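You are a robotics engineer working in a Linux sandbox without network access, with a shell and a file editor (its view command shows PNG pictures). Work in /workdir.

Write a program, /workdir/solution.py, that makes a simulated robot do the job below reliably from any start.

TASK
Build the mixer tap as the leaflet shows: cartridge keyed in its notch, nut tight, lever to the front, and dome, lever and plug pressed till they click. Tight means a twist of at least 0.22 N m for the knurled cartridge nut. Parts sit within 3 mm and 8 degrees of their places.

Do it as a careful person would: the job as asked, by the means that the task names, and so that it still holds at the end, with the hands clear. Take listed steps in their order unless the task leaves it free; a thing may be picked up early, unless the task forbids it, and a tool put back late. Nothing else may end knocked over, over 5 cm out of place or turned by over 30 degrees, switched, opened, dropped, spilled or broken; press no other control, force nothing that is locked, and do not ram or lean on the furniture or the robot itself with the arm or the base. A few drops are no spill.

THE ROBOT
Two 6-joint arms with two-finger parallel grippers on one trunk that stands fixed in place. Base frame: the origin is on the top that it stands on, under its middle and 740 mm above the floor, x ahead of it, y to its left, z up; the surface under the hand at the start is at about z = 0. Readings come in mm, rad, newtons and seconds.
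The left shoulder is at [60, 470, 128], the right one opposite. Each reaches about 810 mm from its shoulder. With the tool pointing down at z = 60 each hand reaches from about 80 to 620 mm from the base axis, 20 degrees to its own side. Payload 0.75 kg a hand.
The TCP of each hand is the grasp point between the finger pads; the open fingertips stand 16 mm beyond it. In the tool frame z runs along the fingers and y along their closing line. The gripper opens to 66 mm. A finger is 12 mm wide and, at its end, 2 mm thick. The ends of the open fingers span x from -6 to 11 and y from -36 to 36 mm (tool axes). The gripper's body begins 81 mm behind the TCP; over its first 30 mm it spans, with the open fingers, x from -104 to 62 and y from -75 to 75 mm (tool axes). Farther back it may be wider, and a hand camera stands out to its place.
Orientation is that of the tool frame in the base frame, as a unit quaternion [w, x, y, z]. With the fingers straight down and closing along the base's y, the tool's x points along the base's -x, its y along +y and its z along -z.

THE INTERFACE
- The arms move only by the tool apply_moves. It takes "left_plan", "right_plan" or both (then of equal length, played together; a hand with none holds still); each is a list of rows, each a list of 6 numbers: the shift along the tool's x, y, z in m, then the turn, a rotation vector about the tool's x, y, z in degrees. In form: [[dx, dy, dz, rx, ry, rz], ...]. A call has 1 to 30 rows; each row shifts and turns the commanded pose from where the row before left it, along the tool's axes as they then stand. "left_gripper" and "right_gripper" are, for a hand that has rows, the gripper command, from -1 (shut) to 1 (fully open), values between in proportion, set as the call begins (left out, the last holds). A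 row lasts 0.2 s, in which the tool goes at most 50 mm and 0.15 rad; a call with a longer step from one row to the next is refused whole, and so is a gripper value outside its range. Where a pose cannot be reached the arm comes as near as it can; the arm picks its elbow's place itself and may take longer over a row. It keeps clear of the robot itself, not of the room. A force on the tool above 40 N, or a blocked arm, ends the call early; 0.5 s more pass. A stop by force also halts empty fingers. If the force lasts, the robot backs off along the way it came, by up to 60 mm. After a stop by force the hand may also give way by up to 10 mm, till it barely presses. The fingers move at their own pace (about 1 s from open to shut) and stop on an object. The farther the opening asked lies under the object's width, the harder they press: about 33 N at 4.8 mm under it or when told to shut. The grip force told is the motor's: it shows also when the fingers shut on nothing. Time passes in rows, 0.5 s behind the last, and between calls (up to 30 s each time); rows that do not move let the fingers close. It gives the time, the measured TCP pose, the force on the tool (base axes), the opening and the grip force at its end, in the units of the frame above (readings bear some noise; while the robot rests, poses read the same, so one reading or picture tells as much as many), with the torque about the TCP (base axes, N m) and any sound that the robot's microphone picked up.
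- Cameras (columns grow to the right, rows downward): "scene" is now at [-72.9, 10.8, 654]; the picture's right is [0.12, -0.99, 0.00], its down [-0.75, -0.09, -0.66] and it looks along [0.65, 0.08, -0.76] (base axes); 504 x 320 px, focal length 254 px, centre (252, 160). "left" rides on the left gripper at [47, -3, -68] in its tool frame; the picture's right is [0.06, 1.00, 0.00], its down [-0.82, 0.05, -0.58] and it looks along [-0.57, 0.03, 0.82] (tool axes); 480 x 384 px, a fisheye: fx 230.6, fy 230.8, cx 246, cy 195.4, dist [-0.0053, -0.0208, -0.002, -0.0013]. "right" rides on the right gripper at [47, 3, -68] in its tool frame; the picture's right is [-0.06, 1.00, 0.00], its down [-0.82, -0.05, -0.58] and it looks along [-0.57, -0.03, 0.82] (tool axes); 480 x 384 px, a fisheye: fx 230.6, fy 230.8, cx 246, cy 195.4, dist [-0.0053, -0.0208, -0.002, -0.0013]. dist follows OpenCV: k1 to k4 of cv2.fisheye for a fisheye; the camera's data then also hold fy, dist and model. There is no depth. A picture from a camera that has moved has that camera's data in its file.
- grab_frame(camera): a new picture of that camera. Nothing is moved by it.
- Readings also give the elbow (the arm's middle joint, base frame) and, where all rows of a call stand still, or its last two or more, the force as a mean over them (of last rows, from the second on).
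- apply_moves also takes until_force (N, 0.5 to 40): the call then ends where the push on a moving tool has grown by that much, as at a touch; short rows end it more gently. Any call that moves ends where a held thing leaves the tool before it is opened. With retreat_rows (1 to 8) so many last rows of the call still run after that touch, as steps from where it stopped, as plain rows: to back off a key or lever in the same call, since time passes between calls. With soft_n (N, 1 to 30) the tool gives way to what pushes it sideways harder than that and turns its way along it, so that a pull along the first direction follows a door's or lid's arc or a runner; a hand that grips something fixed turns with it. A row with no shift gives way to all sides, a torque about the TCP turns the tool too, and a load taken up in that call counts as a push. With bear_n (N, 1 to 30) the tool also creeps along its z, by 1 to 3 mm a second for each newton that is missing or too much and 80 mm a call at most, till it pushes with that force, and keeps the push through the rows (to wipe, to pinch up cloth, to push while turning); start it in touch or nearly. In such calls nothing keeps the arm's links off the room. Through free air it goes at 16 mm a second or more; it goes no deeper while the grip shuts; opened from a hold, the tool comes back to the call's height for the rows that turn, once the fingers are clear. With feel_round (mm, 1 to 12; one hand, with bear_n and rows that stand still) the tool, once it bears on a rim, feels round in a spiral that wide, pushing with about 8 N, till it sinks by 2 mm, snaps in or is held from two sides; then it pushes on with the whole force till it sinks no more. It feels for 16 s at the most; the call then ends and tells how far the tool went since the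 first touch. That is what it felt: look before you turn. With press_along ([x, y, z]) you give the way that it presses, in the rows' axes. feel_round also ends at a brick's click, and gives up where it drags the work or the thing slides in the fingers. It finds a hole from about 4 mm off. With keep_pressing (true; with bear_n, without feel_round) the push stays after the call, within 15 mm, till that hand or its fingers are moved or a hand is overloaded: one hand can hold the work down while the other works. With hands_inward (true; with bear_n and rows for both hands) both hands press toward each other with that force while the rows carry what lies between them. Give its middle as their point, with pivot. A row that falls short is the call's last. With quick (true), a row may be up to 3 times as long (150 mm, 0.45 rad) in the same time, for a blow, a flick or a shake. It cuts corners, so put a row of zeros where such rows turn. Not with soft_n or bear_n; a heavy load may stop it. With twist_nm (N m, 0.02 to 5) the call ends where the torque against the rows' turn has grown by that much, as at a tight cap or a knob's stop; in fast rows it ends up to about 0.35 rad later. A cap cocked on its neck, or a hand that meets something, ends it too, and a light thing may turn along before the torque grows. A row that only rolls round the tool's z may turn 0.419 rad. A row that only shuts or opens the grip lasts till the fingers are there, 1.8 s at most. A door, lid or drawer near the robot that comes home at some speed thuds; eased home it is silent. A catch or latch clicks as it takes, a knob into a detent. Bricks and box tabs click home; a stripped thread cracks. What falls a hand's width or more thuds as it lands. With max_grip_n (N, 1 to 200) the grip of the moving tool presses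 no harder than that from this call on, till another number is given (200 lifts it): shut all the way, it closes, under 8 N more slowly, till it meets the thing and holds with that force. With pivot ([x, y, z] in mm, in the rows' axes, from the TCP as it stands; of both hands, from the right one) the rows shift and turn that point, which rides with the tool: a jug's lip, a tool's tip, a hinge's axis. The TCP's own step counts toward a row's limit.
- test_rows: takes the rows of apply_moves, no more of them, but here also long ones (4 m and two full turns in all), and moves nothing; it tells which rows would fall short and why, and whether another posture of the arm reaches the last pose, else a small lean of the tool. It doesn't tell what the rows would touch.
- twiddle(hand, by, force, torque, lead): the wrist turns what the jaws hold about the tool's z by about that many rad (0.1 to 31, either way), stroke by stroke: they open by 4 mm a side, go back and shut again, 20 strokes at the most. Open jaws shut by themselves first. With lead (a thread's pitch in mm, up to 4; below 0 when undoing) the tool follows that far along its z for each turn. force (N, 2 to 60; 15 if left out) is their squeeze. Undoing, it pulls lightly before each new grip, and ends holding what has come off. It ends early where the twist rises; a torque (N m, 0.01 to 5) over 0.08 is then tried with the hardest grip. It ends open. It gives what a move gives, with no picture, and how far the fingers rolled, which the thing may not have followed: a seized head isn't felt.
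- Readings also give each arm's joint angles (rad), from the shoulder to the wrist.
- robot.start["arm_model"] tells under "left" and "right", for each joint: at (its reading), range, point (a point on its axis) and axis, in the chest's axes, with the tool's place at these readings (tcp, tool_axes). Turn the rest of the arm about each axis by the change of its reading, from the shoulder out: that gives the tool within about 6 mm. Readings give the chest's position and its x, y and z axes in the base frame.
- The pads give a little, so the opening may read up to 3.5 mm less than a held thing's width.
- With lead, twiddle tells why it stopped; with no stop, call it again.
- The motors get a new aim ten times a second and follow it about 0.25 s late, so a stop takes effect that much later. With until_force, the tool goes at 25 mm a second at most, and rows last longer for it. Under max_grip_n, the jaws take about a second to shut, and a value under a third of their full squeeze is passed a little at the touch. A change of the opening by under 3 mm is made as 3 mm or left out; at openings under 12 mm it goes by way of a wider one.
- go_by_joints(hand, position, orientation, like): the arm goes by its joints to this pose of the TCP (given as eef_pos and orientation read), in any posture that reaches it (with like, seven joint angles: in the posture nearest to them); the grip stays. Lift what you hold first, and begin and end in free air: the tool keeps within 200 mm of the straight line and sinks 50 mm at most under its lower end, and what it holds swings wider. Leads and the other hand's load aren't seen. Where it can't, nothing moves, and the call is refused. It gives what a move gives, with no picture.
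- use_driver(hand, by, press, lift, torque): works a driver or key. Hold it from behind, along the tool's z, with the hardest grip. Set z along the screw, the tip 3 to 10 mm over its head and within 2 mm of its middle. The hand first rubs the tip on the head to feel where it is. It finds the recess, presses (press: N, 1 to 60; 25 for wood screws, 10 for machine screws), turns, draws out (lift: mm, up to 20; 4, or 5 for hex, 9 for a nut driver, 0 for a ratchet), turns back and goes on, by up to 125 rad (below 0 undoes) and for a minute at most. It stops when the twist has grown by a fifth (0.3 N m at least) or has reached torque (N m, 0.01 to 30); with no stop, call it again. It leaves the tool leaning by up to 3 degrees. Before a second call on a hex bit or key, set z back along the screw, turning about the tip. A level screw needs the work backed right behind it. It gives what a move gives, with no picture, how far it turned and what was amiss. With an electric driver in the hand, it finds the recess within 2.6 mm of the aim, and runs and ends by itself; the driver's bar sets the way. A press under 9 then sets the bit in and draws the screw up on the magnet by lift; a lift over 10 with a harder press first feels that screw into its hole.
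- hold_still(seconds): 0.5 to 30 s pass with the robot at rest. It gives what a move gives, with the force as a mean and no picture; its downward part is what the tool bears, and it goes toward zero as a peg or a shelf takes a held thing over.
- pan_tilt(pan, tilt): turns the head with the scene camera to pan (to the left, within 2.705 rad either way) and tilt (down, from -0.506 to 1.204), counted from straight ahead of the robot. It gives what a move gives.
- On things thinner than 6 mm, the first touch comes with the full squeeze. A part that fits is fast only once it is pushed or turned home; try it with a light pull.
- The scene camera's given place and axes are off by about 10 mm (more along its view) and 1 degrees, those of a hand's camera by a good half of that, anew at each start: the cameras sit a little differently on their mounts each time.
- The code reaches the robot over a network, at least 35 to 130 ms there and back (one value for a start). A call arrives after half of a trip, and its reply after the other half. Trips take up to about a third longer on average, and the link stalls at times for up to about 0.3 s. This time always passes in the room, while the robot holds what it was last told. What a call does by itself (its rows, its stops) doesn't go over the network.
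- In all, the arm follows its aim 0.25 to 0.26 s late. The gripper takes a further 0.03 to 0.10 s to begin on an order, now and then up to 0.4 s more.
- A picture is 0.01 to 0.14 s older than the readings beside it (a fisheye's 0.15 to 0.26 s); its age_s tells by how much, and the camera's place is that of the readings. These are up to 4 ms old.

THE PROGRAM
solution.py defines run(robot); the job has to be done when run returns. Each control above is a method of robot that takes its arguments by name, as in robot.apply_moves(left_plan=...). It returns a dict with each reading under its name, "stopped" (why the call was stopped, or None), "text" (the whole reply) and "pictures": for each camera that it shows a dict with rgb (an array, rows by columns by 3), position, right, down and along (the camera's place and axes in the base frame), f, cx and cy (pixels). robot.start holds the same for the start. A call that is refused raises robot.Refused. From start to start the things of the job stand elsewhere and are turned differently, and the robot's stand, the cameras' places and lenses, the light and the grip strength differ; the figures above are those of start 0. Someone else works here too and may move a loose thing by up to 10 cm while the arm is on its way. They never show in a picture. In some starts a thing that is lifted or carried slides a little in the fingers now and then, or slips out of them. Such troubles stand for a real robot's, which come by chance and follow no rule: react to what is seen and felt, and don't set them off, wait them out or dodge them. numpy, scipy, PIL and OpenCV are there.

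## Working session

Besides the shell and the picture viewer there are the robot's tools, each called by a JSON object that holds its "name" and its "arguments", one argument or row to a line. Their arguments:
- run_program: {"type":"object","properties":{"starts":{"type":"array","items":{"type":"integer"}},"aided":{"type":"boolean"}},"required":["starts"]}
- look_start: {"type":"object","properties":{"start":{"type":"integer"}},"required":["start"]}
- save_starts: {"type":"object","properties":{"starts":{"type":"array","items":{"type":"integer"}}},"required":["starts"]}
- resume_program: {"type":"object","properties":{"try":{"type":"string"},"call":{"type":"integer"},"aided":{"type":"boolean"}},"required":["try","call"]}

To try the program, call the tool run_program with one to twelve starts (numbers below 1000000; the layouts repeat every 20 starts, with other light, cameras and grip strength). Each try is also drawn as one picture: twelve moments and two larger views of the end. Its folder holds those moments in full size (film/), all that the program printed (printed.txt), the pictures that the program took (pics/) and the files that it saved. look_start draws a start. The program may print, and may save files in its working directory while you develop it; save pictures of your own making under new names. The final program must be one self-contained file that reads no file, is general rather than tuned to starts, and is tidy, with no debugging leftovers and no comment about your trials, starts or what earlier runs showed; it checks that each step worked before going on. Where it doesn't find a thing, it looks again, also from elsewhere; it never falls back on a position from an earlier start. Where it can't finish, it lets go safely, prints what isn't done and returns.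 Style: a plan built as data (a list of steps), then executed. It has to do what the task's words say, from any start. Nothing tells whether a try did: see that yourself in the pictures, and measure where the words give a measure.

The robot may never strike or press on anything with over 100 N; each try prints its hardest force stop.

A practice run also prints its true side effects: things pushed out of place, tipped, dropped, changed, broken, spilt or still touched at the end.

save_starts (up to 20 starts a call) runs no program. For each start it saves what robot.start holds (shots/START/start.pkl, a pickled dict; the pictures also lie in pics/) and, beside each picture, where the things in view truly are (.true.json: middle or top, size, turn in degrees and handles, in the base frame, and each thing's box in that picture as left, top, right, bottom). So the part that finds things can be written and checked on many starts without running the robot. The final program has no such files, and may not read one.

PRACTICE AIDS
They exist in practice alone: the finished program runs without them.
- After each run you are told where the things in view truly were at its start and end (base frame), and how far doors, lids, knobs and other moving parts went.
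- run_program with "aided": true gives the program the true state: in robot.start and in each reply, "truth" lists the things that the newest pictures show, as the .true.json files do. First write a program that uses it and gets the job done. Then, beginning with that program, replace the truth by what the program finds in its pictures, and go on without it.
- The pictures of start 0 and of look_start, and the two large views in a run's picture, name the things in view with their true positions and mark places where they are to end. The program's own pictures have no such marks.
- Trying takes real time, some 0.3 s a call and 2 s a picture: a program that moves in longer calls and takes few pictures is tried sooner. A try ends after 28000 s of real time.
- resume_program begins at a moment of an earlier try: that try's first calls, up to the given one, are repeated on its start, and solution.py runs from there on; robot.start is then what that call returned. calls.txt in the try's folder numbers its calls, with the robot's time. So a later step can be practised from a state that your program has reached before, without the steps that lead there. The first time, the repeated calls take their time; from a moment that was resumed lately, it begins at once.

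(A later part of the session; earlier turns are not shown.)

```bash
cd /workdir; cat src/c_arm.py src/d_parts.py
```

```text
# ------------------------------------------------------------------ the arms

JOINTS = [0, 1, 3, 4, 5, 6]
OPEN = 66.0
LEAST_ELBOW = 0.62
# Half the band (rad) in which friction holds each joint, and that band's middle.
FRICTION = np.array([2.5, 18.0, 6.5, 2.5, 3.5, 3.5]) / 1000
SAG = np.array([0.0, -5.0, 0.0, 0.0, 0.0, 0.0]) / 1000
STIFFNESS = np.array([150.0, 190, 370, 55, 140, 20])  # N m per rad
# Outline of a finger as its camera sees it, in the tool frame with the hand shut.
FINGER = np.array([[-20.0, 5.2, -36.1], [-1.3, -0.1, 14.9], [8.55, 0.35, 16.1], [15.5, 18.05, -21.1]])
FINGER_ROOT = np.array([[25.0, 20, -30], [30, 45, -35], [30, 120, -40], [20, 120, -100],
                        [-45, 60, -110], [-38, 9, -85]])
# Scatter of the errors of an arm: joint zeros, its stand, the camera's mount, and the rest.
ARM_ERRORS = np.r_[1.5, 1.5, 1.5, 3, 3, 3, 15, 15, 2, [0.8] * 3, [0.3] * 3, [0.35] * 3, [0.12] * 3]


def finger_points(points, width):
    return [(points + [0, width / 2, 0]) * [1, side, 1] for side in (1, -1)]


def finger_outline(width):
    """The edges of both fingers in the tool frame."""
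    edges = []
    for corners in finger_points(FINGER, width):
        for a, b, count in zip(corners, corners[1:], (24, 5, 20)):
            across = np.cross(b - a, [47, 0, -68] - a) * -np.sign(corners[0, 1])
            edges.append(line(a, b, unit(across), LIGHTER, count))
    return np.vstack(edges)


class Arm:
    """One arm: kinematics, calibration against the board, and friction-aware moves."""

    def __init__(self, robot, side):
        self.robot, self.side = robot, side
        model, chest = robot.start["arm_model"][side], np.array(robot.start["chest position"])
        self.rest = np.array(model["at"])[JOINTS]
        self.limits = np.array(model["range"])[JOINTS] + [0.08, -0.08]
        self.limits[2, 0] = LEAST_ELBOW
        self.pivots = np.array(model["point"])[JOINTS] + chest
        self.axes = unit(np.array(model["axis"])[JOINTS])
        left, _, right = np.linalg.svd(np.array(model["tool_axes"]).T)
        self.tool_at_rest = pose(model["tcp"] + chest, left @ right)
        self.from_base = np.eye(4)
        self.errors, self.spread = np.zeros(len(ARM_ERRORS)), np.diag(ARM_ERRORS ** 2)
        self.read(robot.start)
        self.mount = inverse(self.chain(self.joints)[0]) @ View(robot.start["pictures"][side]).camera
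        self.command, self.last_look = self.joints.copy(), None
        self.lag = np.array([SAG - FRICTION, SAG + FRICTION])

    # -- kinematics

    def chain(self, joints):
        """The tool's pose in the base frame by the motors, and its Jacobian (mm, degrees)."""
        T, pivots, axes = np.eye(4), [], []
        for pivot, axis, angle in zip(self.pivots, self.axes, joints - self.rest):
            pivots.append(carry(T, pivot))
            axes.append(T[:3, :3] @ axis)
            turn = rotation(axis * np.degrees(angle))
            T = T @ pose(pivot - turn @ pivot, turn)
        T, axes = T @ self.tool_at_rest, np.array(axes)
        return T, np.vstack([np.cross(axes, T[:3, 3] - pivots).T, np.degrees(axes).T])

    def tool(self, joints=None, errors=None):
        """Where the tool truly is."""
        joints = self.joints if joints is None else joints
        errors = self.errors if errors is None else errors
        T = self.from_base @ self.chain(joints + np.radians(errors[:6]))[0]
        return nudged(T, errors[15:] + np.r_[errors[6:9], 0, 0, 0])

    def camera(self, errors=None):
        errors = self.errors if errors is None else errors
        return self.tool(errors=errors) @ nudged(self.mount, errors[9:15])

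    def solve(self, target, roll=None):
        """Joint readings that bring the tool to target, or None. The elbow is up; the
        wrist's roll is the one nearest to roll."""
        shifted = nudged(target, -self.errors[15:] - np.r_[self.errors[6:9], 0, 0, 0])
        goal = inverse(self.from_base) @ shifted
        shoulder, elbow, wrist = self.pivots[[1, 2, 4]]
        centre = carry(goal, carry(inverse(self.tool_at_rest), wrist))
        upper, fore, distance = np.linalg.norm([elbow - shoulder, wrist - elbow, centre - shoulder], axis=1)
        if not abs(upper - fore) + 50 < distance < upper + fore - 2:
            return None

        def angle(axis, a, b):
            a, b = a - axis * (a @ axis), b - axis * (b @ axis)
            return np.arctan2(np.cross(a, b) @ axis, a @ b)

        def turn(joint, by):
            return rotation(self.axes[joint] * np.degrees(by))

        bend = np.arccos((distance ** 2 - upper ** 2 - fore ** 2) / (2 * upper * fore))
        step = np.zeros(6)
        step[0] = angle(self.axes[0], wrist - shoulder, centre - shoulder)
        step[2] = bend - angle(self.axes[2], elbow - shoulder, wrist - elbow)
        folded = elbow - shoulder + turn(2, step[2]) @ (wrist - elbow)
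        step[1] = angle(self.axes[1], folded, turn(0, -step[0]) @ (centre - shoulder))
        rest = (turn(0, step[0]) @ turn(1, step[1]) @ turn(2, step[2])).T @ goal[:3, :3] \
            @ self.tool_at_rest[:3, :3].T
        pointing = rest @ self.axes[5]
        step[3] = angle(self.axes[3], self.axes[5], pointing)
        step[4] = angle(self.axes[4], self.axes[5], turn(3, -step[3]) @ pointing)
        step[5] = angle(self.axes[5], self.axes[4], turn(4, -step[4]) @ turn(3, -step[3]) @ rest @ self.axes[4])
        joints = self.rest + step
        T, slope = self.chain(joints)
        joints += np.linalg.solve(slope, difference(goal, T)) - np.radians(self.errors[:6])
        joints[5] = np.radians(wrap(np.degrees(joints[5] - (roll or 0)))) + (roll or 0)
        inside = (joints > self.limits[:, 0]) & (joints < self.limits[:, 1])
        return joints if inside.all() and abs(joints[3]) < 1.5 and joints[4] > 0.3 else None

    # -- readings

    def read(self, reply):
        """Take in a reply. The tool's place is read more finely than the joints are."""
        joints = np.array(reply[self.side + "_joint angles"])[JOINTS]
        T, slope = self.chain(joints)
        slope, miss = slope[:3], reply[self.side + "_eef_pos"] - T[:3, 3]
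        self.joints = joints + np.linalg.solve(slope.T @ slope + 200 ** 2 * np.eye(6), slope.T @ miss)
        self.width = reply[self.side + "_width"]
        force = reply.get(self.side + "_mean force", reply[self.side + "_ft_force"])
        self.force = self.from_base[:3, :3] @ force
        self.reply = reply

    def clicked(self):
        return "click" in self.reply["text"].lower()

    # -- moving

    def play(self, commands, rests=0, **options):
        """Send the motors through a list of joint commands. Tells whether all were played."""
        rows, ends = [], []
        for goal in commands:
            start = ends[-1] if ends else self.command
            step = difference(self.chain(goal)[0], self.chain(start)[0])
            count = int(max(np.linalg.norm(step[:3]) / 32, np.linalg.norm(step[3:]) / 7,
                            np.abs(goal - start).max() / 0.125)) + 1
            for joints in np.linspace(start, goal, count + 1)[1:]:
                before = self.chain(ends[-1] if ends else self.command)[0]
                row = inverse(before) @ self.chain(joints)[0]
                rows.append([*(row[:3, 3] / 1000), *rotation_vector(row[:3, :3])])
                ends.append(joints)
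        rows += [[0.0] * 6] * rests
        ends += [ends[-1] if ends else self.command] * rests
        for first in range(0, len(rows), 30):
            batch = [[float(v) for v in row] for row in rows[first:first + 30]]
            self.read(self.robot.apply_moves(**{self.side + "_plan": batch}, **options))
            if self.reply["stopped"] or "measured one" in self.reply["text"]:
                self.command = self.joints.copy()
                return False
            self.command = ends[first + len(batch) - 1]
        return True

    def follow(self, path, free=True, **options):
        """Move through a list of joint readings, leading each joint by its friction.
        In free air, what is left over corrects the friction bands."""
        commands, before = [], self.joints
        for joints in path:
            motion = joints - before
            drive = np.clip(motion / 0.0012, -1, 1)
            lead = self.lag.mean(0) + drive * (self.lag[1] - self.lag[0]) / 2
            if np.abs(motion).max() > 0.03:
                commands.append(before + 0.2 * motion + lead)
            commands.append(joints + lead)
            before = joints
        if not self.play(commands, rests=1, **options):
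            return False
        if free:
            miss = np.clip(before - self.joints, -FRICTION, FRICTION) * (np.abs(drive) > 0.5)
            self.lag += miss * np.where([drive < 0, drive > 0], 0.5, 0.2)
            half = np.clip((self.lag[1] - self.lag[0]) / 2, 0.6 * FRICTION, 1.3 * FRICTION)
            self.lag = self.lag.mean(0) + [-half, half]
        return True

    def line_to(self, target):
        """Joint readings along the straight way to target."""
        start, path = self.tool(), [self.joints]
        step = difference(target, start)
        count = int(max(np.linalg.norm(step[:3]) / 20, np.linalg.norm(step[3:]) / 6)) + 1
        for k in range(count):
            joints = self.solve(nudged(start, step * (k + 1) / count), path[-1][5])
            if joints is not None:
                path.append(joints)
        if joints is None:
            raise Trouble("a pose is out of reach")
        return path[1:]

    def go(self, target, within=None, **options):
        """Move straight to target; with within, correct till the tool is that near (mm)."""
        for _ in range(8):
            if not self.follow(self.line_to(target), **options):
                return False
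            miss = difference(target, self.tool())
            if within is None or np.linalg.norm(miss * [1, 1, 0.4, 0.7, 0.7, 0.3]) < within:
                break
        return True

    def push(self, target, force, point):
        """Head for target while pushing straight down through point with force (N)."""
        joints = self.line_to(target)[-1]
        T, slope = self.chain(joints)
        lever = self.from_base[:3, :3].T @ (point - target[:3, 3])
        sinking = -(slope[2] + np.cross(np.radians(slope[3:]).T, lever)[:, 2]) / 1000
        drive = np.clip((joints - self.joints) / 0.0012, -1, 1)
        lead = self.lag.mean(0) + drive * (self.lag[1] - self.lag[0]) / 2
        goal = joints + lead + force * sinking / STIFFNESS
        return self.play(np.linspace(self.command, goal, 3)[1:], rests=2)

    def resync(self):
        """Make the commanded pose known again after a call that moved it by itself."""
        T = self.chain(self.joints + self.lag.mean(0))[0]
        turn = np.radians(rotation_vector(T[:3, :3]))
        half = np.linalg.norm(turn) / 2
        self.command = self.joints + self.lag.mean(0)
        self.read(self.robot.go_by_joints(hand=self.side, position=T[:3, 3].tolist(),
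                                          orientation=[float(np.cos(half)), *(np.sin(half) * unit(turn)).tolist()],
                                          like=list(self.reply[self.side + "_joint angles"])))

    def set_grip(self, width, **options):
        self.play([], rests=1, **{self.side + "_gripper": float(2 * width / OPEN - 1)}, **options)

    # -- seeing

    def snap(self):
        """A picture from the hand's camera with the fingers masked out."""
        view = View(self.robot.grab_frame(camera=self.side)["pictures"][self.side])
        view.camera = self.camera()
        to_camera = inverse(nudged(self.mount, self.errors[9:15]))
        for corners in finger_points(np.vstack([FINGER, FINGER_ROOT]), self.width):
            border = np.linspace(corners, np.roll(corners, -1, 0), 12, axis=1).reshape(-1, 3)
            border = [view.pixels(carry(to_camera, border)).round().astype(np.int32)]
            cv2.fillPoly(view.clear, border, 0)
            cv2.polylines(view.clear, border, True, 0, 5)
        return view

    def find_mount(self, pictures):
        """Find the camera's true place on the hand from (picture, opening) pairs."""
        spread, total = np.diag([5.0, 5, 5, 0.5, 0.5, 0.5]) ** 2, np.zeros(6)
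        for number, (picture, width) in enumerate(pictures):
            view, fingers = View(picture), finger_outline(width)

            def outline_at(step):
                return placed(inverse(nudged(self.mount, total + step)), fingers)

            start = np.zeros(6)
            if number == 0:
                shifts = grid(*[span(16, 1.6)] * 3)
                points = outline_at(start)[:, :3] - (shifts @ self.mount[:3, :3])[:, None]
                places, normals = view.pixels(points), view.project(outline_at(start))[1]
                dark = cv2.GaussianBlur((view.rgb.mean(2) < 75).astype(np.float32), (0, 0), 2)
                contrast = pick(dark, places - 3 * normals) - pick(dark, places + 3 * normals)
                start[:3] = shifts[contrast.mean(1).argmax()]
            fit = view.fit(outline_at, spread, (6, 4, 3, 2, 2), view.clear, start, noise=0.4)
            if fit.share < 0.5:
                raise Trouble(f"the {self.side} camera does not see its fingers")
            total, spread = total + fit.values, fit.spread
        self.mount = nudged(self.mount, total)

    def register(self, view, outline, solids):
        """Fit the camera's pose to an outline of known things and learn the arm's errors."""
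        here = self.tool()
        if self.last_look is not None:
            keep = np.exp(-np.linalg.norm(difference(here, self.last_look) * [1, 1, 1, 3, 3, 2]) / 150)
            fade = np.r_[np.ones(15), np.full(6, keep)]
            self.errors = self.errors * fade
            self.spread = self.spread * np.outer(fade, fade) + np.diag((1 - fade ** 2 * 0.97 ** (fade < 1)) * ARM_ERRORS ** 2)
        expected = view.camera = self.camera()
        _, slope = slopes(lambda step: difference(self.camera(self.errors + step), expected), len(self.errors))
        spread = slope @ self.spread @ slope.T

        def outline_at(step):
            return placed(inverse(nudged(expected, step)), outline)

        start = np.zeros(6)
        if self.last_look is None:
            turns = np.pad(grid(*[span(10, 1.7)] * 3), ((0, 0), (3, 0)))
            support = view.rate(np.array([outline_at(turn)[::2] for turn in turns]), 4, view.clear)
            fits = [view.fit(outline_at, spread, (16, 12, 8, 6, 4, 3, 2), view.clear, turns[k])
                    for k in np.argsort(-support)[:12]]
            start = max(fits, key=lambda fit: fit.hits).values
            view.camera = nudged(expected, start)
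        doubt = np.sqrt(np.trace(spread[:3, :3]) + 12 * np.trace(spread[3:, 3:]))
        reaches = (8, 6, 4, 3, 2, 2) if doubt > 3 else (4, 3, 2, 2)
        fit = view.fit(outline_at, spread, reaches, view.without(solids), start, noise=1.5)
        if fit.share < 0.35 or fit.hits < (60 if self.last_look is None else 12):
            view.camera = expected
            return False
        gain = self.spread @ slope.T @ np.linalg.inv(spread)
        self.errors = self.errors + gain @ fit.values
        self.spread = self.spread - gain @ (spread - fit.spread) @ gain.T
        self.last_look, view.camera, view.fit_info = here, self.camera(), fit
        return True


# ------------------------------------------------------------------ the board and the parts

BOARD_TOP, PLATE_TOP, BODY_TOP, BODY_RADIUS = 12.0, 24.0, 124.0, 21.0


def board_outline(eye):
    """Edges of the board, the body's base plate and its white stripe, as seen from eye."""
    edges = []
    for x, way in ((-74.1, -1), (184.0, 1)):
        z = 0 if way * (eye[0] - x) > 0 else BOARD_TOP
        edges.append(line([x, -286, z], [x, 286, z], [way, 0, 0], COOLER, 70))
    for way in (1, -1):
        z = 0 if way * eye[1] > 290 else BOARD_TOP
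        edges.append(line([-72, way * 289.2, z], [182, way * 289.2, z], [0, way, 0], COOLER, 30))
        z = BOARD_TOP if way * eye[1] > 65 else PLATE_TOP
        edges.append(line([-22, way * 64.2, z], [22, way * 64.2, z], [0, way, 0], WARMER, 12))
        edges.append(line([-53.5, way * 50.2, PLATE_TOP], [-49, way * 50.2, PLATE_TOP], [0, way, 0], DARKER, 3))
    z = BOARD_TOP if eye[0] > 55 else PLATE_TOP
    edges.append(line([54.7, -33, z], [54.7, 33, z], [1, 0, 0], WARMER, 16))
    edges.append(line([-48.45, -48, PLATE_TOP], [-48.45, 48, PLATE_TOP], [1, 0, 0], DARKER, 24))
    if eye[0] < -55:
        edges.append(line([-54.2, -48, PLATE_TOP], [-54.2, 48, PLATE_TOP], [-1, 0, 0], DARKER, 24))
    return np.vstack(edges)


def find_board(view):
    """The board frame's pose in the base frame, from the scene camera, or None."""
    to_camera = inverse(view.camera)
    outline = board_outline(np.array([-300.0, 0, 600]))
    best = []
    for yaw in span(30, 3):
        turned = placed(to_camera @ upright(0, 0, 0, yaw), outline[::3])
        shifts = grid(np.arange(130.0, 480, 10), span(250, 10), [0])
        support = view.rate(turned + np.pad(shifts @ to_camera[:3, :3].T, ((0, 0), (0, 9)))[:, None], 2, view.clear)
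        best.append((support.max(), upright(*shifts[support.argmax()], yaw)))
    fits = []
    for _, guess in sorted(best, key=lambda entry: -entry[0])[:3]:
        fit = view.fit(lambda step: placed(to_camera @ nudged(guess, step), outline),
                       np.diag([20.0, 20, 15, 1, 1, 5]) ** 2, (6, 4, 3, 2), view.clear)
        fits.append((fit.share, nudged(guess, fit.values)))
    share, board = max(fits, key=lambda entry: entry[0])
    if share < 0.45:
        return None
    eye = view.camera[:3, 3]
    return upright(*(eye + (board[:3, 3] - eye) * eye[2] / (eye[2] - board[2, 3])), yaw_of(board))
```

```bash
cd /workdir; cat src/e_kinds.py src/f_job.py; cat dev/harness.py; cat solution.py
```

```text
# A part's frame has its origin under the middle of its hub, z up, and x towards its key,
# tube or handle.

def black_ring_outline(eye):
    return np.vstack([far_arc(28.5, 12, LIGHTER, 26, eye), near_arc(28.5, 0, LIGHTER, 22, eye),
                      sides(28.5, 1, 11, LIGHTER, 3, eye), near_arc(22.25, 12, DARKER, 18, eye),
                      far_arc(22.25, 12, LIGHTER, 16, eye), near_arc(28.5, 12, CHANGED, 16, eye)])


def white_ring_outline(eye):
    return np.vstack([far_arc(28.4, 6, BESIDE_WHITE, 26, eye), near_arc(28.4, 0, BESIDE_WHITE, 22, eye),
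                      near_arc(21.9, 6, -BESIDE_WHITE, 18, eye), far_arc(21.9, 6, -BESIDE_WHITE, 18, eye)])


def spout_outline(eye):
    nozzle = eye - [158.4, 0, 0]
    nozzle = np.vstack([sides(11.7, 55, 83, CHANGED, 5, nozzle), far_arc(11, 86, CHANGED, 8, nozzle)])
    return np.vstack([circle(28.6, 50, WARMER, 40), circle(21.9, 50, PLAINER, 36),
                      near_arc(28.6, 0, CHANGED, 14, eye), sides(28.6, 4, 46, CHANGED, 6, eye),
                      rod([36, 0, 26.4], [140, 0, 66.2], 10.2, CHANGED, 18, eye),
                      placed(upright(158.4, 0, 0), nozzle)])


def cartridge_outline(eye):
    edges = [near_arc(17, 0.5, WARMER, 14, eye), sides(17, 3, 38, WARMER, 10, eye),
             near_arc(12, 40, COOLER, 14, eye), sides(12, 42, 53, CHANGED, 3, eye),
             far_arc(12, 55, CHANGED, 14, eye), sides(4.9, 58, 66, CHANGED, 4, eye),
             near_arc(4.9, 55.7, COOLER, 7, eye), far_arc(3.8, 69, CHANGED, 6, eye)]
    for way in (1, -1):
        x = 16.7 if way * eye[1] > 3.3 else 20.8
        if eye[0] > 17 or way * eye[1] > 0 and eye[0] > -0.3 * abs(eye[1]):
            edges.append(line([x, way * 3.3, 19], [x, way * 3.3, 37], [0, way, 0], DARKER, 8))
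    if eye[0] > 0:
        edges.append(line([17, -3, 38.5], [17, 3, 38.5], [0, 0, 1], DARKER, 3))
    return np.vstack(edges)


def nut_outline(eye):
    return np.vstack([circle(12.2, 19, LIGHTER, 30), far_arc(24, 19, COOLER, 24, eye),
                      near_arc(24, 19, CHANGED, 16, eye), near_arc(24, 0, COOLER, 18, eye),
                      sides(24, 2, 17, COOLER, 3, eye)])


def dome_outline(eye):
    return np.vstack([circle(13.3, 46.5, LIGHTER, 30), far_arc(26.2, 42.4, WARMER, 22, eye),
                      near_arc(26.2, 42.4, CHANGED, 16, eye), near_arc(29.1, 36.1, WARMER, 22, eye),
                      near_arc(29, 0, CHANGED, 12, eye)])


def lever_outline(eye):
    return np.vstack([circle(20.9, 26, WARMER, 40, 25, 335), circle(7.1, 26, LIGHTER, 16),
                      near_arc(21, 0, CHANGED, 10, eye), line([95, -6, 38.4], [95, 6, 38.4], [1, 0, 0], WARMER, 4)]
                     + [line([24, way * 7.9, 22.5], [93, way * 7.9, 38.4], [0, way, 0], WARMER, 16) for way in (1, -1)])


def plug_outline(eye):
    return np.vstack([far_arc(8.9, 12.8, -REDDER, 14, eye), near_arc(8.9, 6.3, -REDDER, 12, eye),
                      sides(8.9, 6.5, 12.5, -REDDER, 3, eye), near_arc(8.9, 12.8, DARKER, 8, eye)])


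# marks: circles (radius, height, change) that show from any side; solids: upright cylinders
# (x, radius, bottom, top) that the part fills.
Kind = namedtuple("Kind", "outline marks solids")
KINDS = {
    "black ring": Kind(black_ring_outline, [(28.4, 6, LIGHTER), (20, 8, DARKER)], [(0, 29, 0, 12)]),
    "white ring": Kind(white_ring_outline, [(28.7, 4, BESIDE_WHITE), (21.4, 6, -BESIDE_WHITE)], [(0, 29, 0, 6)]),
    "spout": Kind(spout_outline, [(28.6, 50, WARMER), (21.9, 50, PLAINER)],
                  [(0, 29, 0, 50), (158, 12, 53, 86)] + [(x, 12, 0.38 * x, 0.38 * x + 26) for x in range(38, 150, 14)]),
    "cartridge": Kind(cartridge_outline, [(17, 30, WARMER), (12, 46, DARKER)],
                      [(0, 17, 0, 40), (0, 12, 40, 55), (0, 5, 55, 69), (17, 4, 16, 39)]),
    "nut": Kind(nut_outline, [(24, 16, COOLER), (12.2, 19, LIGHTER)], [(0, 24, 0, 19)]),
    "dome": Kind(dome_outline, [(27, 41, WARMER), (13.3, 46.5, LIGHTER)], [(0, 29, 0, 46)]),
    "lever": Kind(lever_outline, [(20.9, 26, WARMER), (7.1, 26, LIGHTER)],
                  [(0, 21, 0, 26)] + [(x, 9, 0.23 * x + 9, 0.23 * x + 19) for x in range(28, 90, 12)]),
    "plug": Kind(plug_outline, [(8.9, 11, -REDDER)], [(0, 9, 0, 14)]),
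}
HAS_FRONT = ("spout", "cartridge", "lever")


def refit(view, name, guess, spread, clear, reaches=(4, 3, 2, 2)):
    """Fit a part's outline to a picture. Gives its pose and the fit."""
    outline, to_camera = KINDS[name].outline(carry(inverse(guess), view.camera[:3, 3])), inverse(view.camera)
    fit = view.fit(lambda step: placed(to_camera @ nudged(guess, step), outline), spread, reaches, clear)
    return nudged(guess, fit.values), fit


def best_yaw(view, name, place, clear):
    """The pose at this place whose key, tube or handle fits the picture best."""
    poses = [upright(*place, yaw) for yaw in range(0, 360, 3)]
    support = [view.rate(placed(inverse(view.camera) @ T, KINDS[name].outline(carry(inverse(T), view.camera[:3, 3]))),
                         1.5, clear) for T in poses]
    return poses[int(np.argmax(support))]


def candidates(view, name, places, clear, count=4):
    """Poses of parts that the picture seems to show at or near some of the places."""
    marks = np.vstack([circle(*mark, 16) for mark in KINDS[name].marks])
    to_camera, found = inverse(view.camera), []
    places = places[pick(clear, view.seen(places + marks[0, 2] * UP)) > 0.5]
    if not len(places):
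        return found
    support = view.rate(placed(to_camera, marks) + np.pad(places @ to_camera[:3, :3].T, ((0, 0), (0, 9)))[:, None],
                        2, clear)
    while len(found) < count and support.max() > 0.2:
        place = places[support.argmax()]
        support[np.linalg.norm(places - place, axis=1) < 15] = 0
        guess = best_yaw(view, name, place, clear) if name in HAS_FRONT else upright(*place)
        for _ in range(2):
            guess, fit = refit(view, name, guess, np.diag([6.0, 6, 5, 1.5, 1.5, 5]) ** 2, clear)
        found.append((guess, fit))
    return found


# ------------------------------------------------------------------ room to move

def hand_points(width):
    """Points on the outside of a hand, in its tool frame."""
    rings = [(16, -5, 10, 3), (4, -11, 14, 11), (-8, -15, 17, 16), (-20, -18, 19, 20), (-34, -25, 25, 25),
             (-48, -31, 31, 30), (-60, -25, 22, 28)]
    fingers = np.vstack([grid(np.linspace(back, front, 4), [0, thick], [z]) for z, back, front, thick in rings])
    return np.vstack(finger_points(fingers, width) + [
        grid([-24, -2, 20], span(78, 13), [-70, -98]), grid([38, 50, 63], [-11, 0, 11], [-66, -90]),
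        grid([-120, -102, -84, -65, -42], [-26, 0, 26], [-88, -135]), grid([-42, 0, 42], [-42, 0, 42], [-150, -200])])


def clearance(points, solids):
    """How far points stay from upright cylinders (x, y, radius, bottom, top) and the leaflet."""
    x, y, z = points.T[..., None]
    gaps = np.maximum(np.hypot(x - solids[:, 0], y - solids[:, 1]) - solids[:, 2],
                      np.maximum(solids[:, 3] - z, z - solids[:, 4]))
    return min(gaps.min(), (212 + 0.42 * z - x).min())


class Part:
    """A part of the tap and what is known of its pose."""

    def __init__(self, name, where):
        self.name, self.pose, self.fitted = name, where, False

    def solids(self, where=None):
        where = self.pose if where is None else where
        return np.array([[*carry(where, [x, 0, (low + high) / 2])[:2], radius,
                          carry(where, [x, 0, low])[2], carry(where, [x, 0, high])[2]]
                         for x, radius, low, high in KINDS[self.name].solids])

    def hulls(self, where=None):
        where = self.pose if where is None else where
        return [carry(where, drum(radius, low, high) + [x, 0, 0]) for x, radius, low, high in KINDS[self.name].solids]


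# grip: radius, and the heights between which the pads hold it; lean: the best lean of the hand;
# entry: the height of the part's underside where it first meets the tap; seat: where it ends.
Step = namedtuple("Step", "name grip lean entry seat")


def grip_pose(step, yaw, lean, lowest=-np.inf):
    """The tool's pose in the frame of the part that it holds. The fingers toe in, so they
    bear near their tips."""
    _, low, high = step.grip
    slant = np.radians(lean)
    tips = max(low, lowest) + 7 * abs(np.sin(slant))
    bearing = min(max(tips, 0) + 7, (max(tips, 0) + high) / 2)
    return hand_pose((0, 0, bearing), yaw, lean) @ pose((-3.4, 0, (bearing - tips) / np.cos(slant) - 16))


def ground_at(place):
    return BOARD_TOP if -100 < place[0] < 210 and abs(place[1]) < 315 else 0.0


class Job:
    def __init__(self, robot):
        self.robot, self.parts, self.axis = robot, [], np.zeros(2)
        self.arms = [Arm(robot, side) for side in ("left", "right")]

    def note(self, *words):
        self.robot.log(*words)

    # -- the room

    def solids(self, but=None):
        fixed = [[*self.axis, BODY_RADIUS, 0, BODY_TOP], [0, 0, 55, 0, PLATE_TOP], [100, 470, 120, 0, 160]]
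        fixed += [[x, y, 26, 0, PLATE_TOP] for x in (-38, 38) for y in (-48, 48)]
        return np.vstack([fixed] + [part.solids() for part in self.parts if part is not but])

    def hulls(self, but=None):
        return [drum(22, PLATE_TOP, BODY_TOP + 1)] + [hull for part in self.parts if part is not but for hull in part.hulls()]

    def home(self, arm, out=330):
        return hand_pose((-40, out if arm.side == "left" else -out, 260), 0, 0)

    def travel(self, arm, target, load=None):
        """Go over everything to target; load is the part in the hand."""
        for other in self.arms:
            if other is not arm and np.linalg.norm(other.tool()[:3, 3] - self.home(other)[:3, 3]) > 30:
                self.route(other, self.home(other))
        self.route(arm, target, load)

    def route(self, arm, target, load=None):
        start, points, solids = arm.tool(), hand_points(arm.width), self.solids(load)
        if load is not None:
            points = np.vstack([points] + [hull[::2] for hull in load.hulls(load.in_hand)])

        def lifted(T, height):
            while height > T[2, 3] and arm.solve(raised(T, height - T[2, 3])) is None:
                height -= 10
            return raised(T, max(height - T[2, 3], 0))

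        def gap(a, b):
            return min(clearance(carry(arm.tool(joints), points), solids) for joints in np.linspace(a, b, 14))

        if arm.solve(target) is None:
            raise Trouble("a pose is out of reach")
        ways = []
        for detour in ([], [arm.solve(self.home(arm, 200))]):
            for height in range(int(max(start[2, 3], target[2, 3], 70)), 300, 20):
                first, last = lifted(start, height), lifted(target, height)
                rise = arm.line_to(first) if first[2, 3] > start[2, 3] + 3 else []
                corners = [(rise or [arm.joints])[-1], *detour, arm.solve(last)]
                ways.append((min(map(gap, corners, corners[1:])), rise + corners[1:], last))
                if ways[-1][0] > 14:
                    break
            if ways[-1][0] > 14:
                break
        room, path, last = max(ways or [(0, [arm.solve(target)], target)], key=lambda way: way[0])
        self.note("route", arm.side, target[:3, 3], "room", round(room), "top", round(last[2, 3]))
        if not arm.follow(path) or last[2, 3] > target[2, 3] + 1 and not arm.go(target):
            raise Trouble(f"the {arm.side} arm was stopped on its way")

    def look(self, arm, load=None, tag=""):
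        """A picture whose camera pose is checked against the board."""
        if load is not None:
            load.pose = arm.tool() @ load.in_hand
        view = arm.snap()
        before = view.camera
        ok = arm.register(view, board_outline(view.camera[:3, 3]), self.hulls())
        if load is not None:
            load.pose = arm.tool() @ load.in_hand
        k = self.robot.keep(tag, view=view, side=arm.side, tool=arm.tool(), width=arm.width,
                            parts=[(p.name, p.pose) for p in self.parts])
        self.note("look", k, tag, ok and (round(view.fit_info.hits), round(float(view.fit_info.share), 2)), difference(view.camera, before))
        return view

    def calibrate(self):
        board = find_board(View(self.robot.start["pictures"]["scene"]))
        for arm in self.arms:
            arm.from_base = inverse(board)
            arm.find_mount([(self.robot.start["pictures"][arm.side], OPEN)])
            self.look(arm, tag="start")
        for arm, way in zip(self.arms, (1, -1)):
            arm.follow([arm.solve(self.home(arm))])
        for arm, way in zip(self.arms, (1, -1)):
            for place, yaw, lean in (((20, 170, 230), 0, 0), ((110, 170, 200), 0, 5), ((90, 200, 200), -70, 0),
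                                     ((-10, 50, 200), -60, 10)):
                target = hand_pose(np.array(place) * [1, way, 1], yaw * way, lean)
                if arm.solve(target) is not None:
                    self.travel(arm, target)
                    self.look(arm, tag="survey")

    # -- taking a part

    def strain(self, arm, tool):
        """How far a pose stretches the arm beyond comfort."""
        wrist = carry(inverse(arm.from_base) @ tool, [0, 0, -200])
        return max(np.linalg.norm(wrist - arm.pivots[1]) - 545, 0)

    def plan_grip(self, step, part, arms):
        """Choose the arm, its hold on the part, and the part's yaw on the tap."""
        others, options = self.solids(part), []
        lowest = ground_at(part.pose[:3, 3]) + 1.5 - part.pose[2, 3]
        for arm in arms:
            shoulder = carry(arm.from_base, arm.pivots[1])
            outward = [np.degrees(np.arctan2(*(place - shoulder[:2])[::-1])) for place in (part.pose[:2, 3], self.axis)]
            for yaw, lean in grid(np.arange(-180, 180, 10), np.arange(0, 36, 5)):
                hold = grip_pose(step, yaw, lean, lowest)
                ends = {"spout": (135, 150, 165, 180), "cartridge": (180,), "lever": (180,)}.get(step.name, [outward[1] - yaw])
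                for end in ends:
                    over = upright(*self.axis, step.entry + 25, end) @ hold
                    cost = 0.6 * abs(lean - step.lean) + 0.06 * abs(wrap(yaw_of(part.pose) + yaw - outward[0])) \
                        + 0.08 * abs(wrap(end + yaw - outward[1])) + 0.4 * self.strain(arm, over) \
                        + 0.4 * self.strain(arm, raised(part.pose @ hold, 50))
                    if step.name == "cartridge":
                        cost += 0.15 * abs(wrap(yaw - 180))
                    if step.name in ("spout", "lever"):
                        cost += 0.15 * abs(abs(abs(yaw) - 90) - 90)
                    options.append((cost, arm, hold, end))
        hand, best = hand_points(min(2 * step.grip[0] + 22, OPEN)), None
        own = part.solids()[1:] if step.name in ("spout", "lever") else np.zeros((0, 5))
        for cost, arm, hold, end in sorted(options, key=lambda option: option[0]):
            if best is not None and cost > best[0]:
                break
            take, put = part.pose @ hold, upright(*self.axis, step.entry, end) @ hold
            if any(arm.solve(T) is None for T in (take, raised(take, 55), put, raised(put, 20))):
                continue
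            room = min(clearance(carry(raised(take, up), hand), np.vstack([others, own])) for up in (0, 25, 50))
            cost += 2 * max(12 - room, 0)
            if room > 1 and (best is None or cost < best[0]):
                best = (cost, arm, hold, end, room)
        if best is None:
            raise Trouble(f"there is no way to take the {step.name}")
        self.note("plan", step.name, best[1].side, "cost", round(best[0]), "room", round(best[4]), "end", round(best[3]),
                  "hand yaw", round(wrap(yaw_of(part.pose @ best[2]) + 180)), "lean", round(180 - tilt_of(best[2])))
        return best[1:4]

    def spot(self, arm, part, spread):
        """Look at a loose part and correct its pose."""
        view = self.look(arm, tag="spot " + part.name)
        clear = view.without([hull for hull in self.hulls(part) if hull[:, 2].max() > part.pose[2, 3] + 60])
        where, fit = refit(view, part.name, part.pose, np.diag(spread) ** 2, clear, (8, 6, 4, 3, 2))
        where, fit = refit(view, part.name, where, np.diag(spread) ** 2, clear, (3, 2, 2))
        self.note("   spot", where[:3, 3], difference(where, part.pose), round(fit.hits), round(fit.share, 2))
        part.pose = where

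    def take(self, step, part):
        arm, hold, end = self.plan_grip(step, part, self.arms)
        arm.set_grip(min(2 * step.grip[0] + 22, OPEN))
        tilt = 2 if step.name in ("spout", "lever") else 0.3
        self.travel(arm, raised(part.pose @ hold, 40 + step.grip[2] - step.grip[1]))
        self.spot(arm, part, [5, 5, 0.3, tilt, tilt, 5])
        arm.go(raised(part.pose @ hold, step.grip[2] - step.grip[1] + 8))
        self.spot(arm, part, [2, 2, 0.3, tilt, tilt, 3])
        arm.go(raised(part.pose @ hold, step.grip[2] - step.grip[1] + 5), within=1.2)
        arm.go(part.pose @ hold, within=1)
        self.spot(arm, part, [1, 1, 0.3, tilt, tilt, 2])
        self.note("   at", difference(part.pose @ hold, arm.tool()))
        arm.set_grip(0)
        self.note("   shut", arm.width, arm.reply[arm.side + "_grip_force"], difference(part.pose @ hold, arm.tool()))
        part.in_hand = inverse(arm.tool()) @ part.pose
        self.check_hold(arm, part)
        for lift in (10, 15, 15, 15) if step.name == "spout" else (30,):
            arm.go(upright(*(part.pose[:3, 3] + UP * lift), yaw_of(part.pose)) @ inverse(part.in_hand), free=False)
            self.check_hold(arm, part)
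        return arm, end

    def check_hold(self, arm, part):
        """Look how the part sits in the hand."""
        view = self.look(arm, part, "hold " + part.name)
        axes = np.kron(np.eye(2), arm.tool()[:3, :3])
        spread = axes @ np.diag([2.0, 1, 2, 1.5, 4, 2]) ** 2 @ axes.T
        where, fit = refit(view, part.name, part.pose, spread, view.clear, (8, 6, 4, 3, 2))
        where, fit = refit(view, part.name, where, spread, view.clear, (3, 2, 2))
        self.note("   hold", arm.width, axes.T @ difference(where, part.pose), round(fit.hits), round(fit.share, 2),
                  "in hand", (inverse(arm.tool()) @ where)[:3, 3], "tilt", round(tilt_of(where), 1))
        part.pose, part.in_hand = where, inverse(arm.tool()) @ where
        return view

    # -- putting it on

    def aim(self, arm, part, z, yaw, shift=(0, 0)):
        return upright(*(self.axis + shift), z, yaw) @ inverse(part.in_hand)

    def state(self, arm, part, what):
        where = arm.tool() @ part.in_hand
        self.note("   ", what, where[:3, 3] - [*self.axis, 0], "tilt", round(tilt_of(where), 1), "yaw", round(yaw_of(where), 1), "F", arm.force, "w", arm.width)
        return where[2, 3]

    def find_axis(self, view, part):
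        top = np.vstack([circle(17.9, BODY_TOP - 1, LIGHTER, 30), sides(BODY_RADIUS, 45, 120, COOLER, 20, view.camera[:3, 3]),
                         far_arc(20.5, BODY_TOP, COOLER, 20, view.camera[:3, 3])])
        to_camera = inverse(view.camera)
        fit = view.fit(lambda shift: placed(to_camera @ upright(*shift, 0), top), np.eye(2) * 1.5 ** 2, (4, 3, 2, 2), view.without(part.hulls()))
        self.note("   axis", fit.values, round(fit.hits), round(fit.share, 2))
        return fit.values

    def bring(self, step, arm, part, end):
        over = self.aim(arm, part, step.entry + 22, end)
        self.travel(arm, over, part)
        self.check_hold(arm, part)
        arm.go(self.aim(arm, part, step.entry + 12, end))
        arm.go(self.aim(arm, part, step.entry + 5, end))
        self.check_hold(arm, part)
        self.state(arm, part, "over")

    def lower(self, step, arm, part, end, heights):
        for z in heights:
            arm.go(self.aim(arm, part, z, end), free=False)
            if self.state(arm, part, f"down {z}") > z + 3.5:
                raise Trouble("blocked")

    def release(self, step, arm, part):
        self.look(arm, part, "before release")
        arm.set_grip(min(arm.width + 14, OPEN))
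        self.look(arm, None, "released")
        part.pose, part.fitted = upright(*self.axis, step.seat, yaw_of(part.pose)), True
        arm.go(raised(arm.tool(), max(step.entry + 35 - arm.tool()[2, 3], 25)))
        self.look(arm, None, "after")
import pickle, os, sys, time, numpy as np
np.set_printoptions(precision=2,suppress=True,linewidth=200)
class Spy:
    """development only: counts and logs the calls"""
    def __init__(s,robot,n=0):
        s.__dict__.update(robot=robot,n=n,last=robot.start,truth=robot.start.get('truth'),f=open('log.txt','a'),k=0,picture=None,g=open('replies.txt','a'))
    def log(s,*a):
        print(f'[{s.n} {s.last.get("time_s",0):.0f}s]',*a,file=s.f,flush=True)
    def __getattr__(s,name):
        t=getattr(s.robot,name)
        if name in('start','Refused'): return t
        def call(**kw):
            s.n+=1
            r=t(**kw)
            if r.get('truth'): s.truth=r['truth']
            if name=='grab_frame': s.picture=r['pictures'][kw['camera']]
            else:
                s.last=r
                print(f'#{s.n}',name,{k:(np.round(v,4).tolist() if 'plan' in k else v) for k,v in kw.items()},'\n',r['text'].split('truth')[0],file=s.g,flush=True)
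                head=[l for l in r['text'].split('\n') if not l.startswith(('left','right','chest','head pan','time_s','truth','stops so far'))]
                if head or r['stopped']: s.log('   >>',name,{k:v for k,v in kw.items() if 'plan' not in k},r['stopped'],'|',' '.join(head)[:500])
            return r
        return call
    def keep(s,tag,**what):
        s.k+=1
        pickle.dump(dict(tag=tag,pic=s.picture,truth=s.truth,n=s.n,**what),open(f'v{s.k:03d}.pkl','wb'))
        return s.k
def save(job,name):
    r=job.robot;job.robot=None
    for a in job.arms:a.robot=None
    pickle.dump((job,r.n),open(f'ck_{name}.pkl','wb'));job.robot=r
    for a in job.arms:a.robot=r
    r.log('CHECKPOINT',name,'call',r.n)
def restore(robot,path):
    job,n=pickle.load(open(path,'rb'));job.robot=Spy(robot,n)
    for a in job.arms:a.robot=job.robot
    return job
def true_parts(truth):
    from core import upright,pose,rotation,carry
    y0=[t for t in truth if t['name']=='tap body'][0]['centre'][1];out=[]
    for t in truth:
        n={'black base ring':'black ring','white slide ring':'white ring','swivel spout':'spout','blue tap cartridge':'cartridge','knurled cartridge nut':'nut','chrome dome':'dome','tap lever':'lever','red lever plug':'plug'}.get(t['name'])
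        if not n: continue
        c=np.array(t['centre'])-[275,y0,0];yaw=t['yaw']-(90 if n in('cartridge','lever') else 0)
        off={'spout':(71,0,42.5),'lever':(37,0,19),'cartridge':(2,0,34.5)}.get(n,(0,0,t['size'][2]/2))
        T=pose(c,rotation((0,0,yaw))@rotation((0,t['tilt'] if n in('spout','lever') else 0,0)))@pose(-np.array(off))
        out.append((n,T))
    return out
def tell(robot,*names):
    y0=[t for t in robot.start['truth'] if t['name']=='tap body'] if robot.start.get('truth') else None
    for t in robot.truth or []:
        if any(n in t['name'] for n in names): robot.log('      TRUE',t['name'],t['centre'],t['yaw'],t['tilt'],t['foot_top_z'],{k:v for k,v in t.items() if k not in('name','centre','yaw','tilt','foot_top_z','size','box')})
import sys; sys.path.insert(0,'/workdir/dev')
from core import *
from harness import *
def run(robot):
    job=restore(robot,'/workdir/runs/021_start0/ck_pre.pkl');robot=job.robot
    arm=job.arms[1]
    T=hand_pose((0,0,120+3+16),30,0)
    arm.go(raised(T,12));arm.go(raised(T,6));arm.go(T,within=0.8)
    def roll(to,**kw):
        c=arm.command.copy();c[5]=to
        ok=arm.play([c],rests=2,**kw)
        robot.log('roll',round(to,2),round(arm.joints[5],3),ok,'M',arm.reply['right_torque'],'F',arm.force,'w',arm.width,difference(arm.tool(),T)[:5]);return ok
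    for k in range(6):
        roll(-2.8);job.look(arm);tell(robot,'nut')
        arm.set_grip(0,max_grip_n=20)
        for to in (-1.4,0,1.4,2.8):
            if not roll(to,twist_nm=0.3): break
        else:
            arm.set_grip(60);continue
        job.look(arm);tell(robot,'nut');save(job,'tight')
        for _ in range(8):
            roll(arm.command[5]+0.03)
            if abs(arm.reply['right_torque'][2])>0.45: break
        arm.set_grip(60);job.look(arm);tell(robot,'nut','body');save(job,'done')
        break
```

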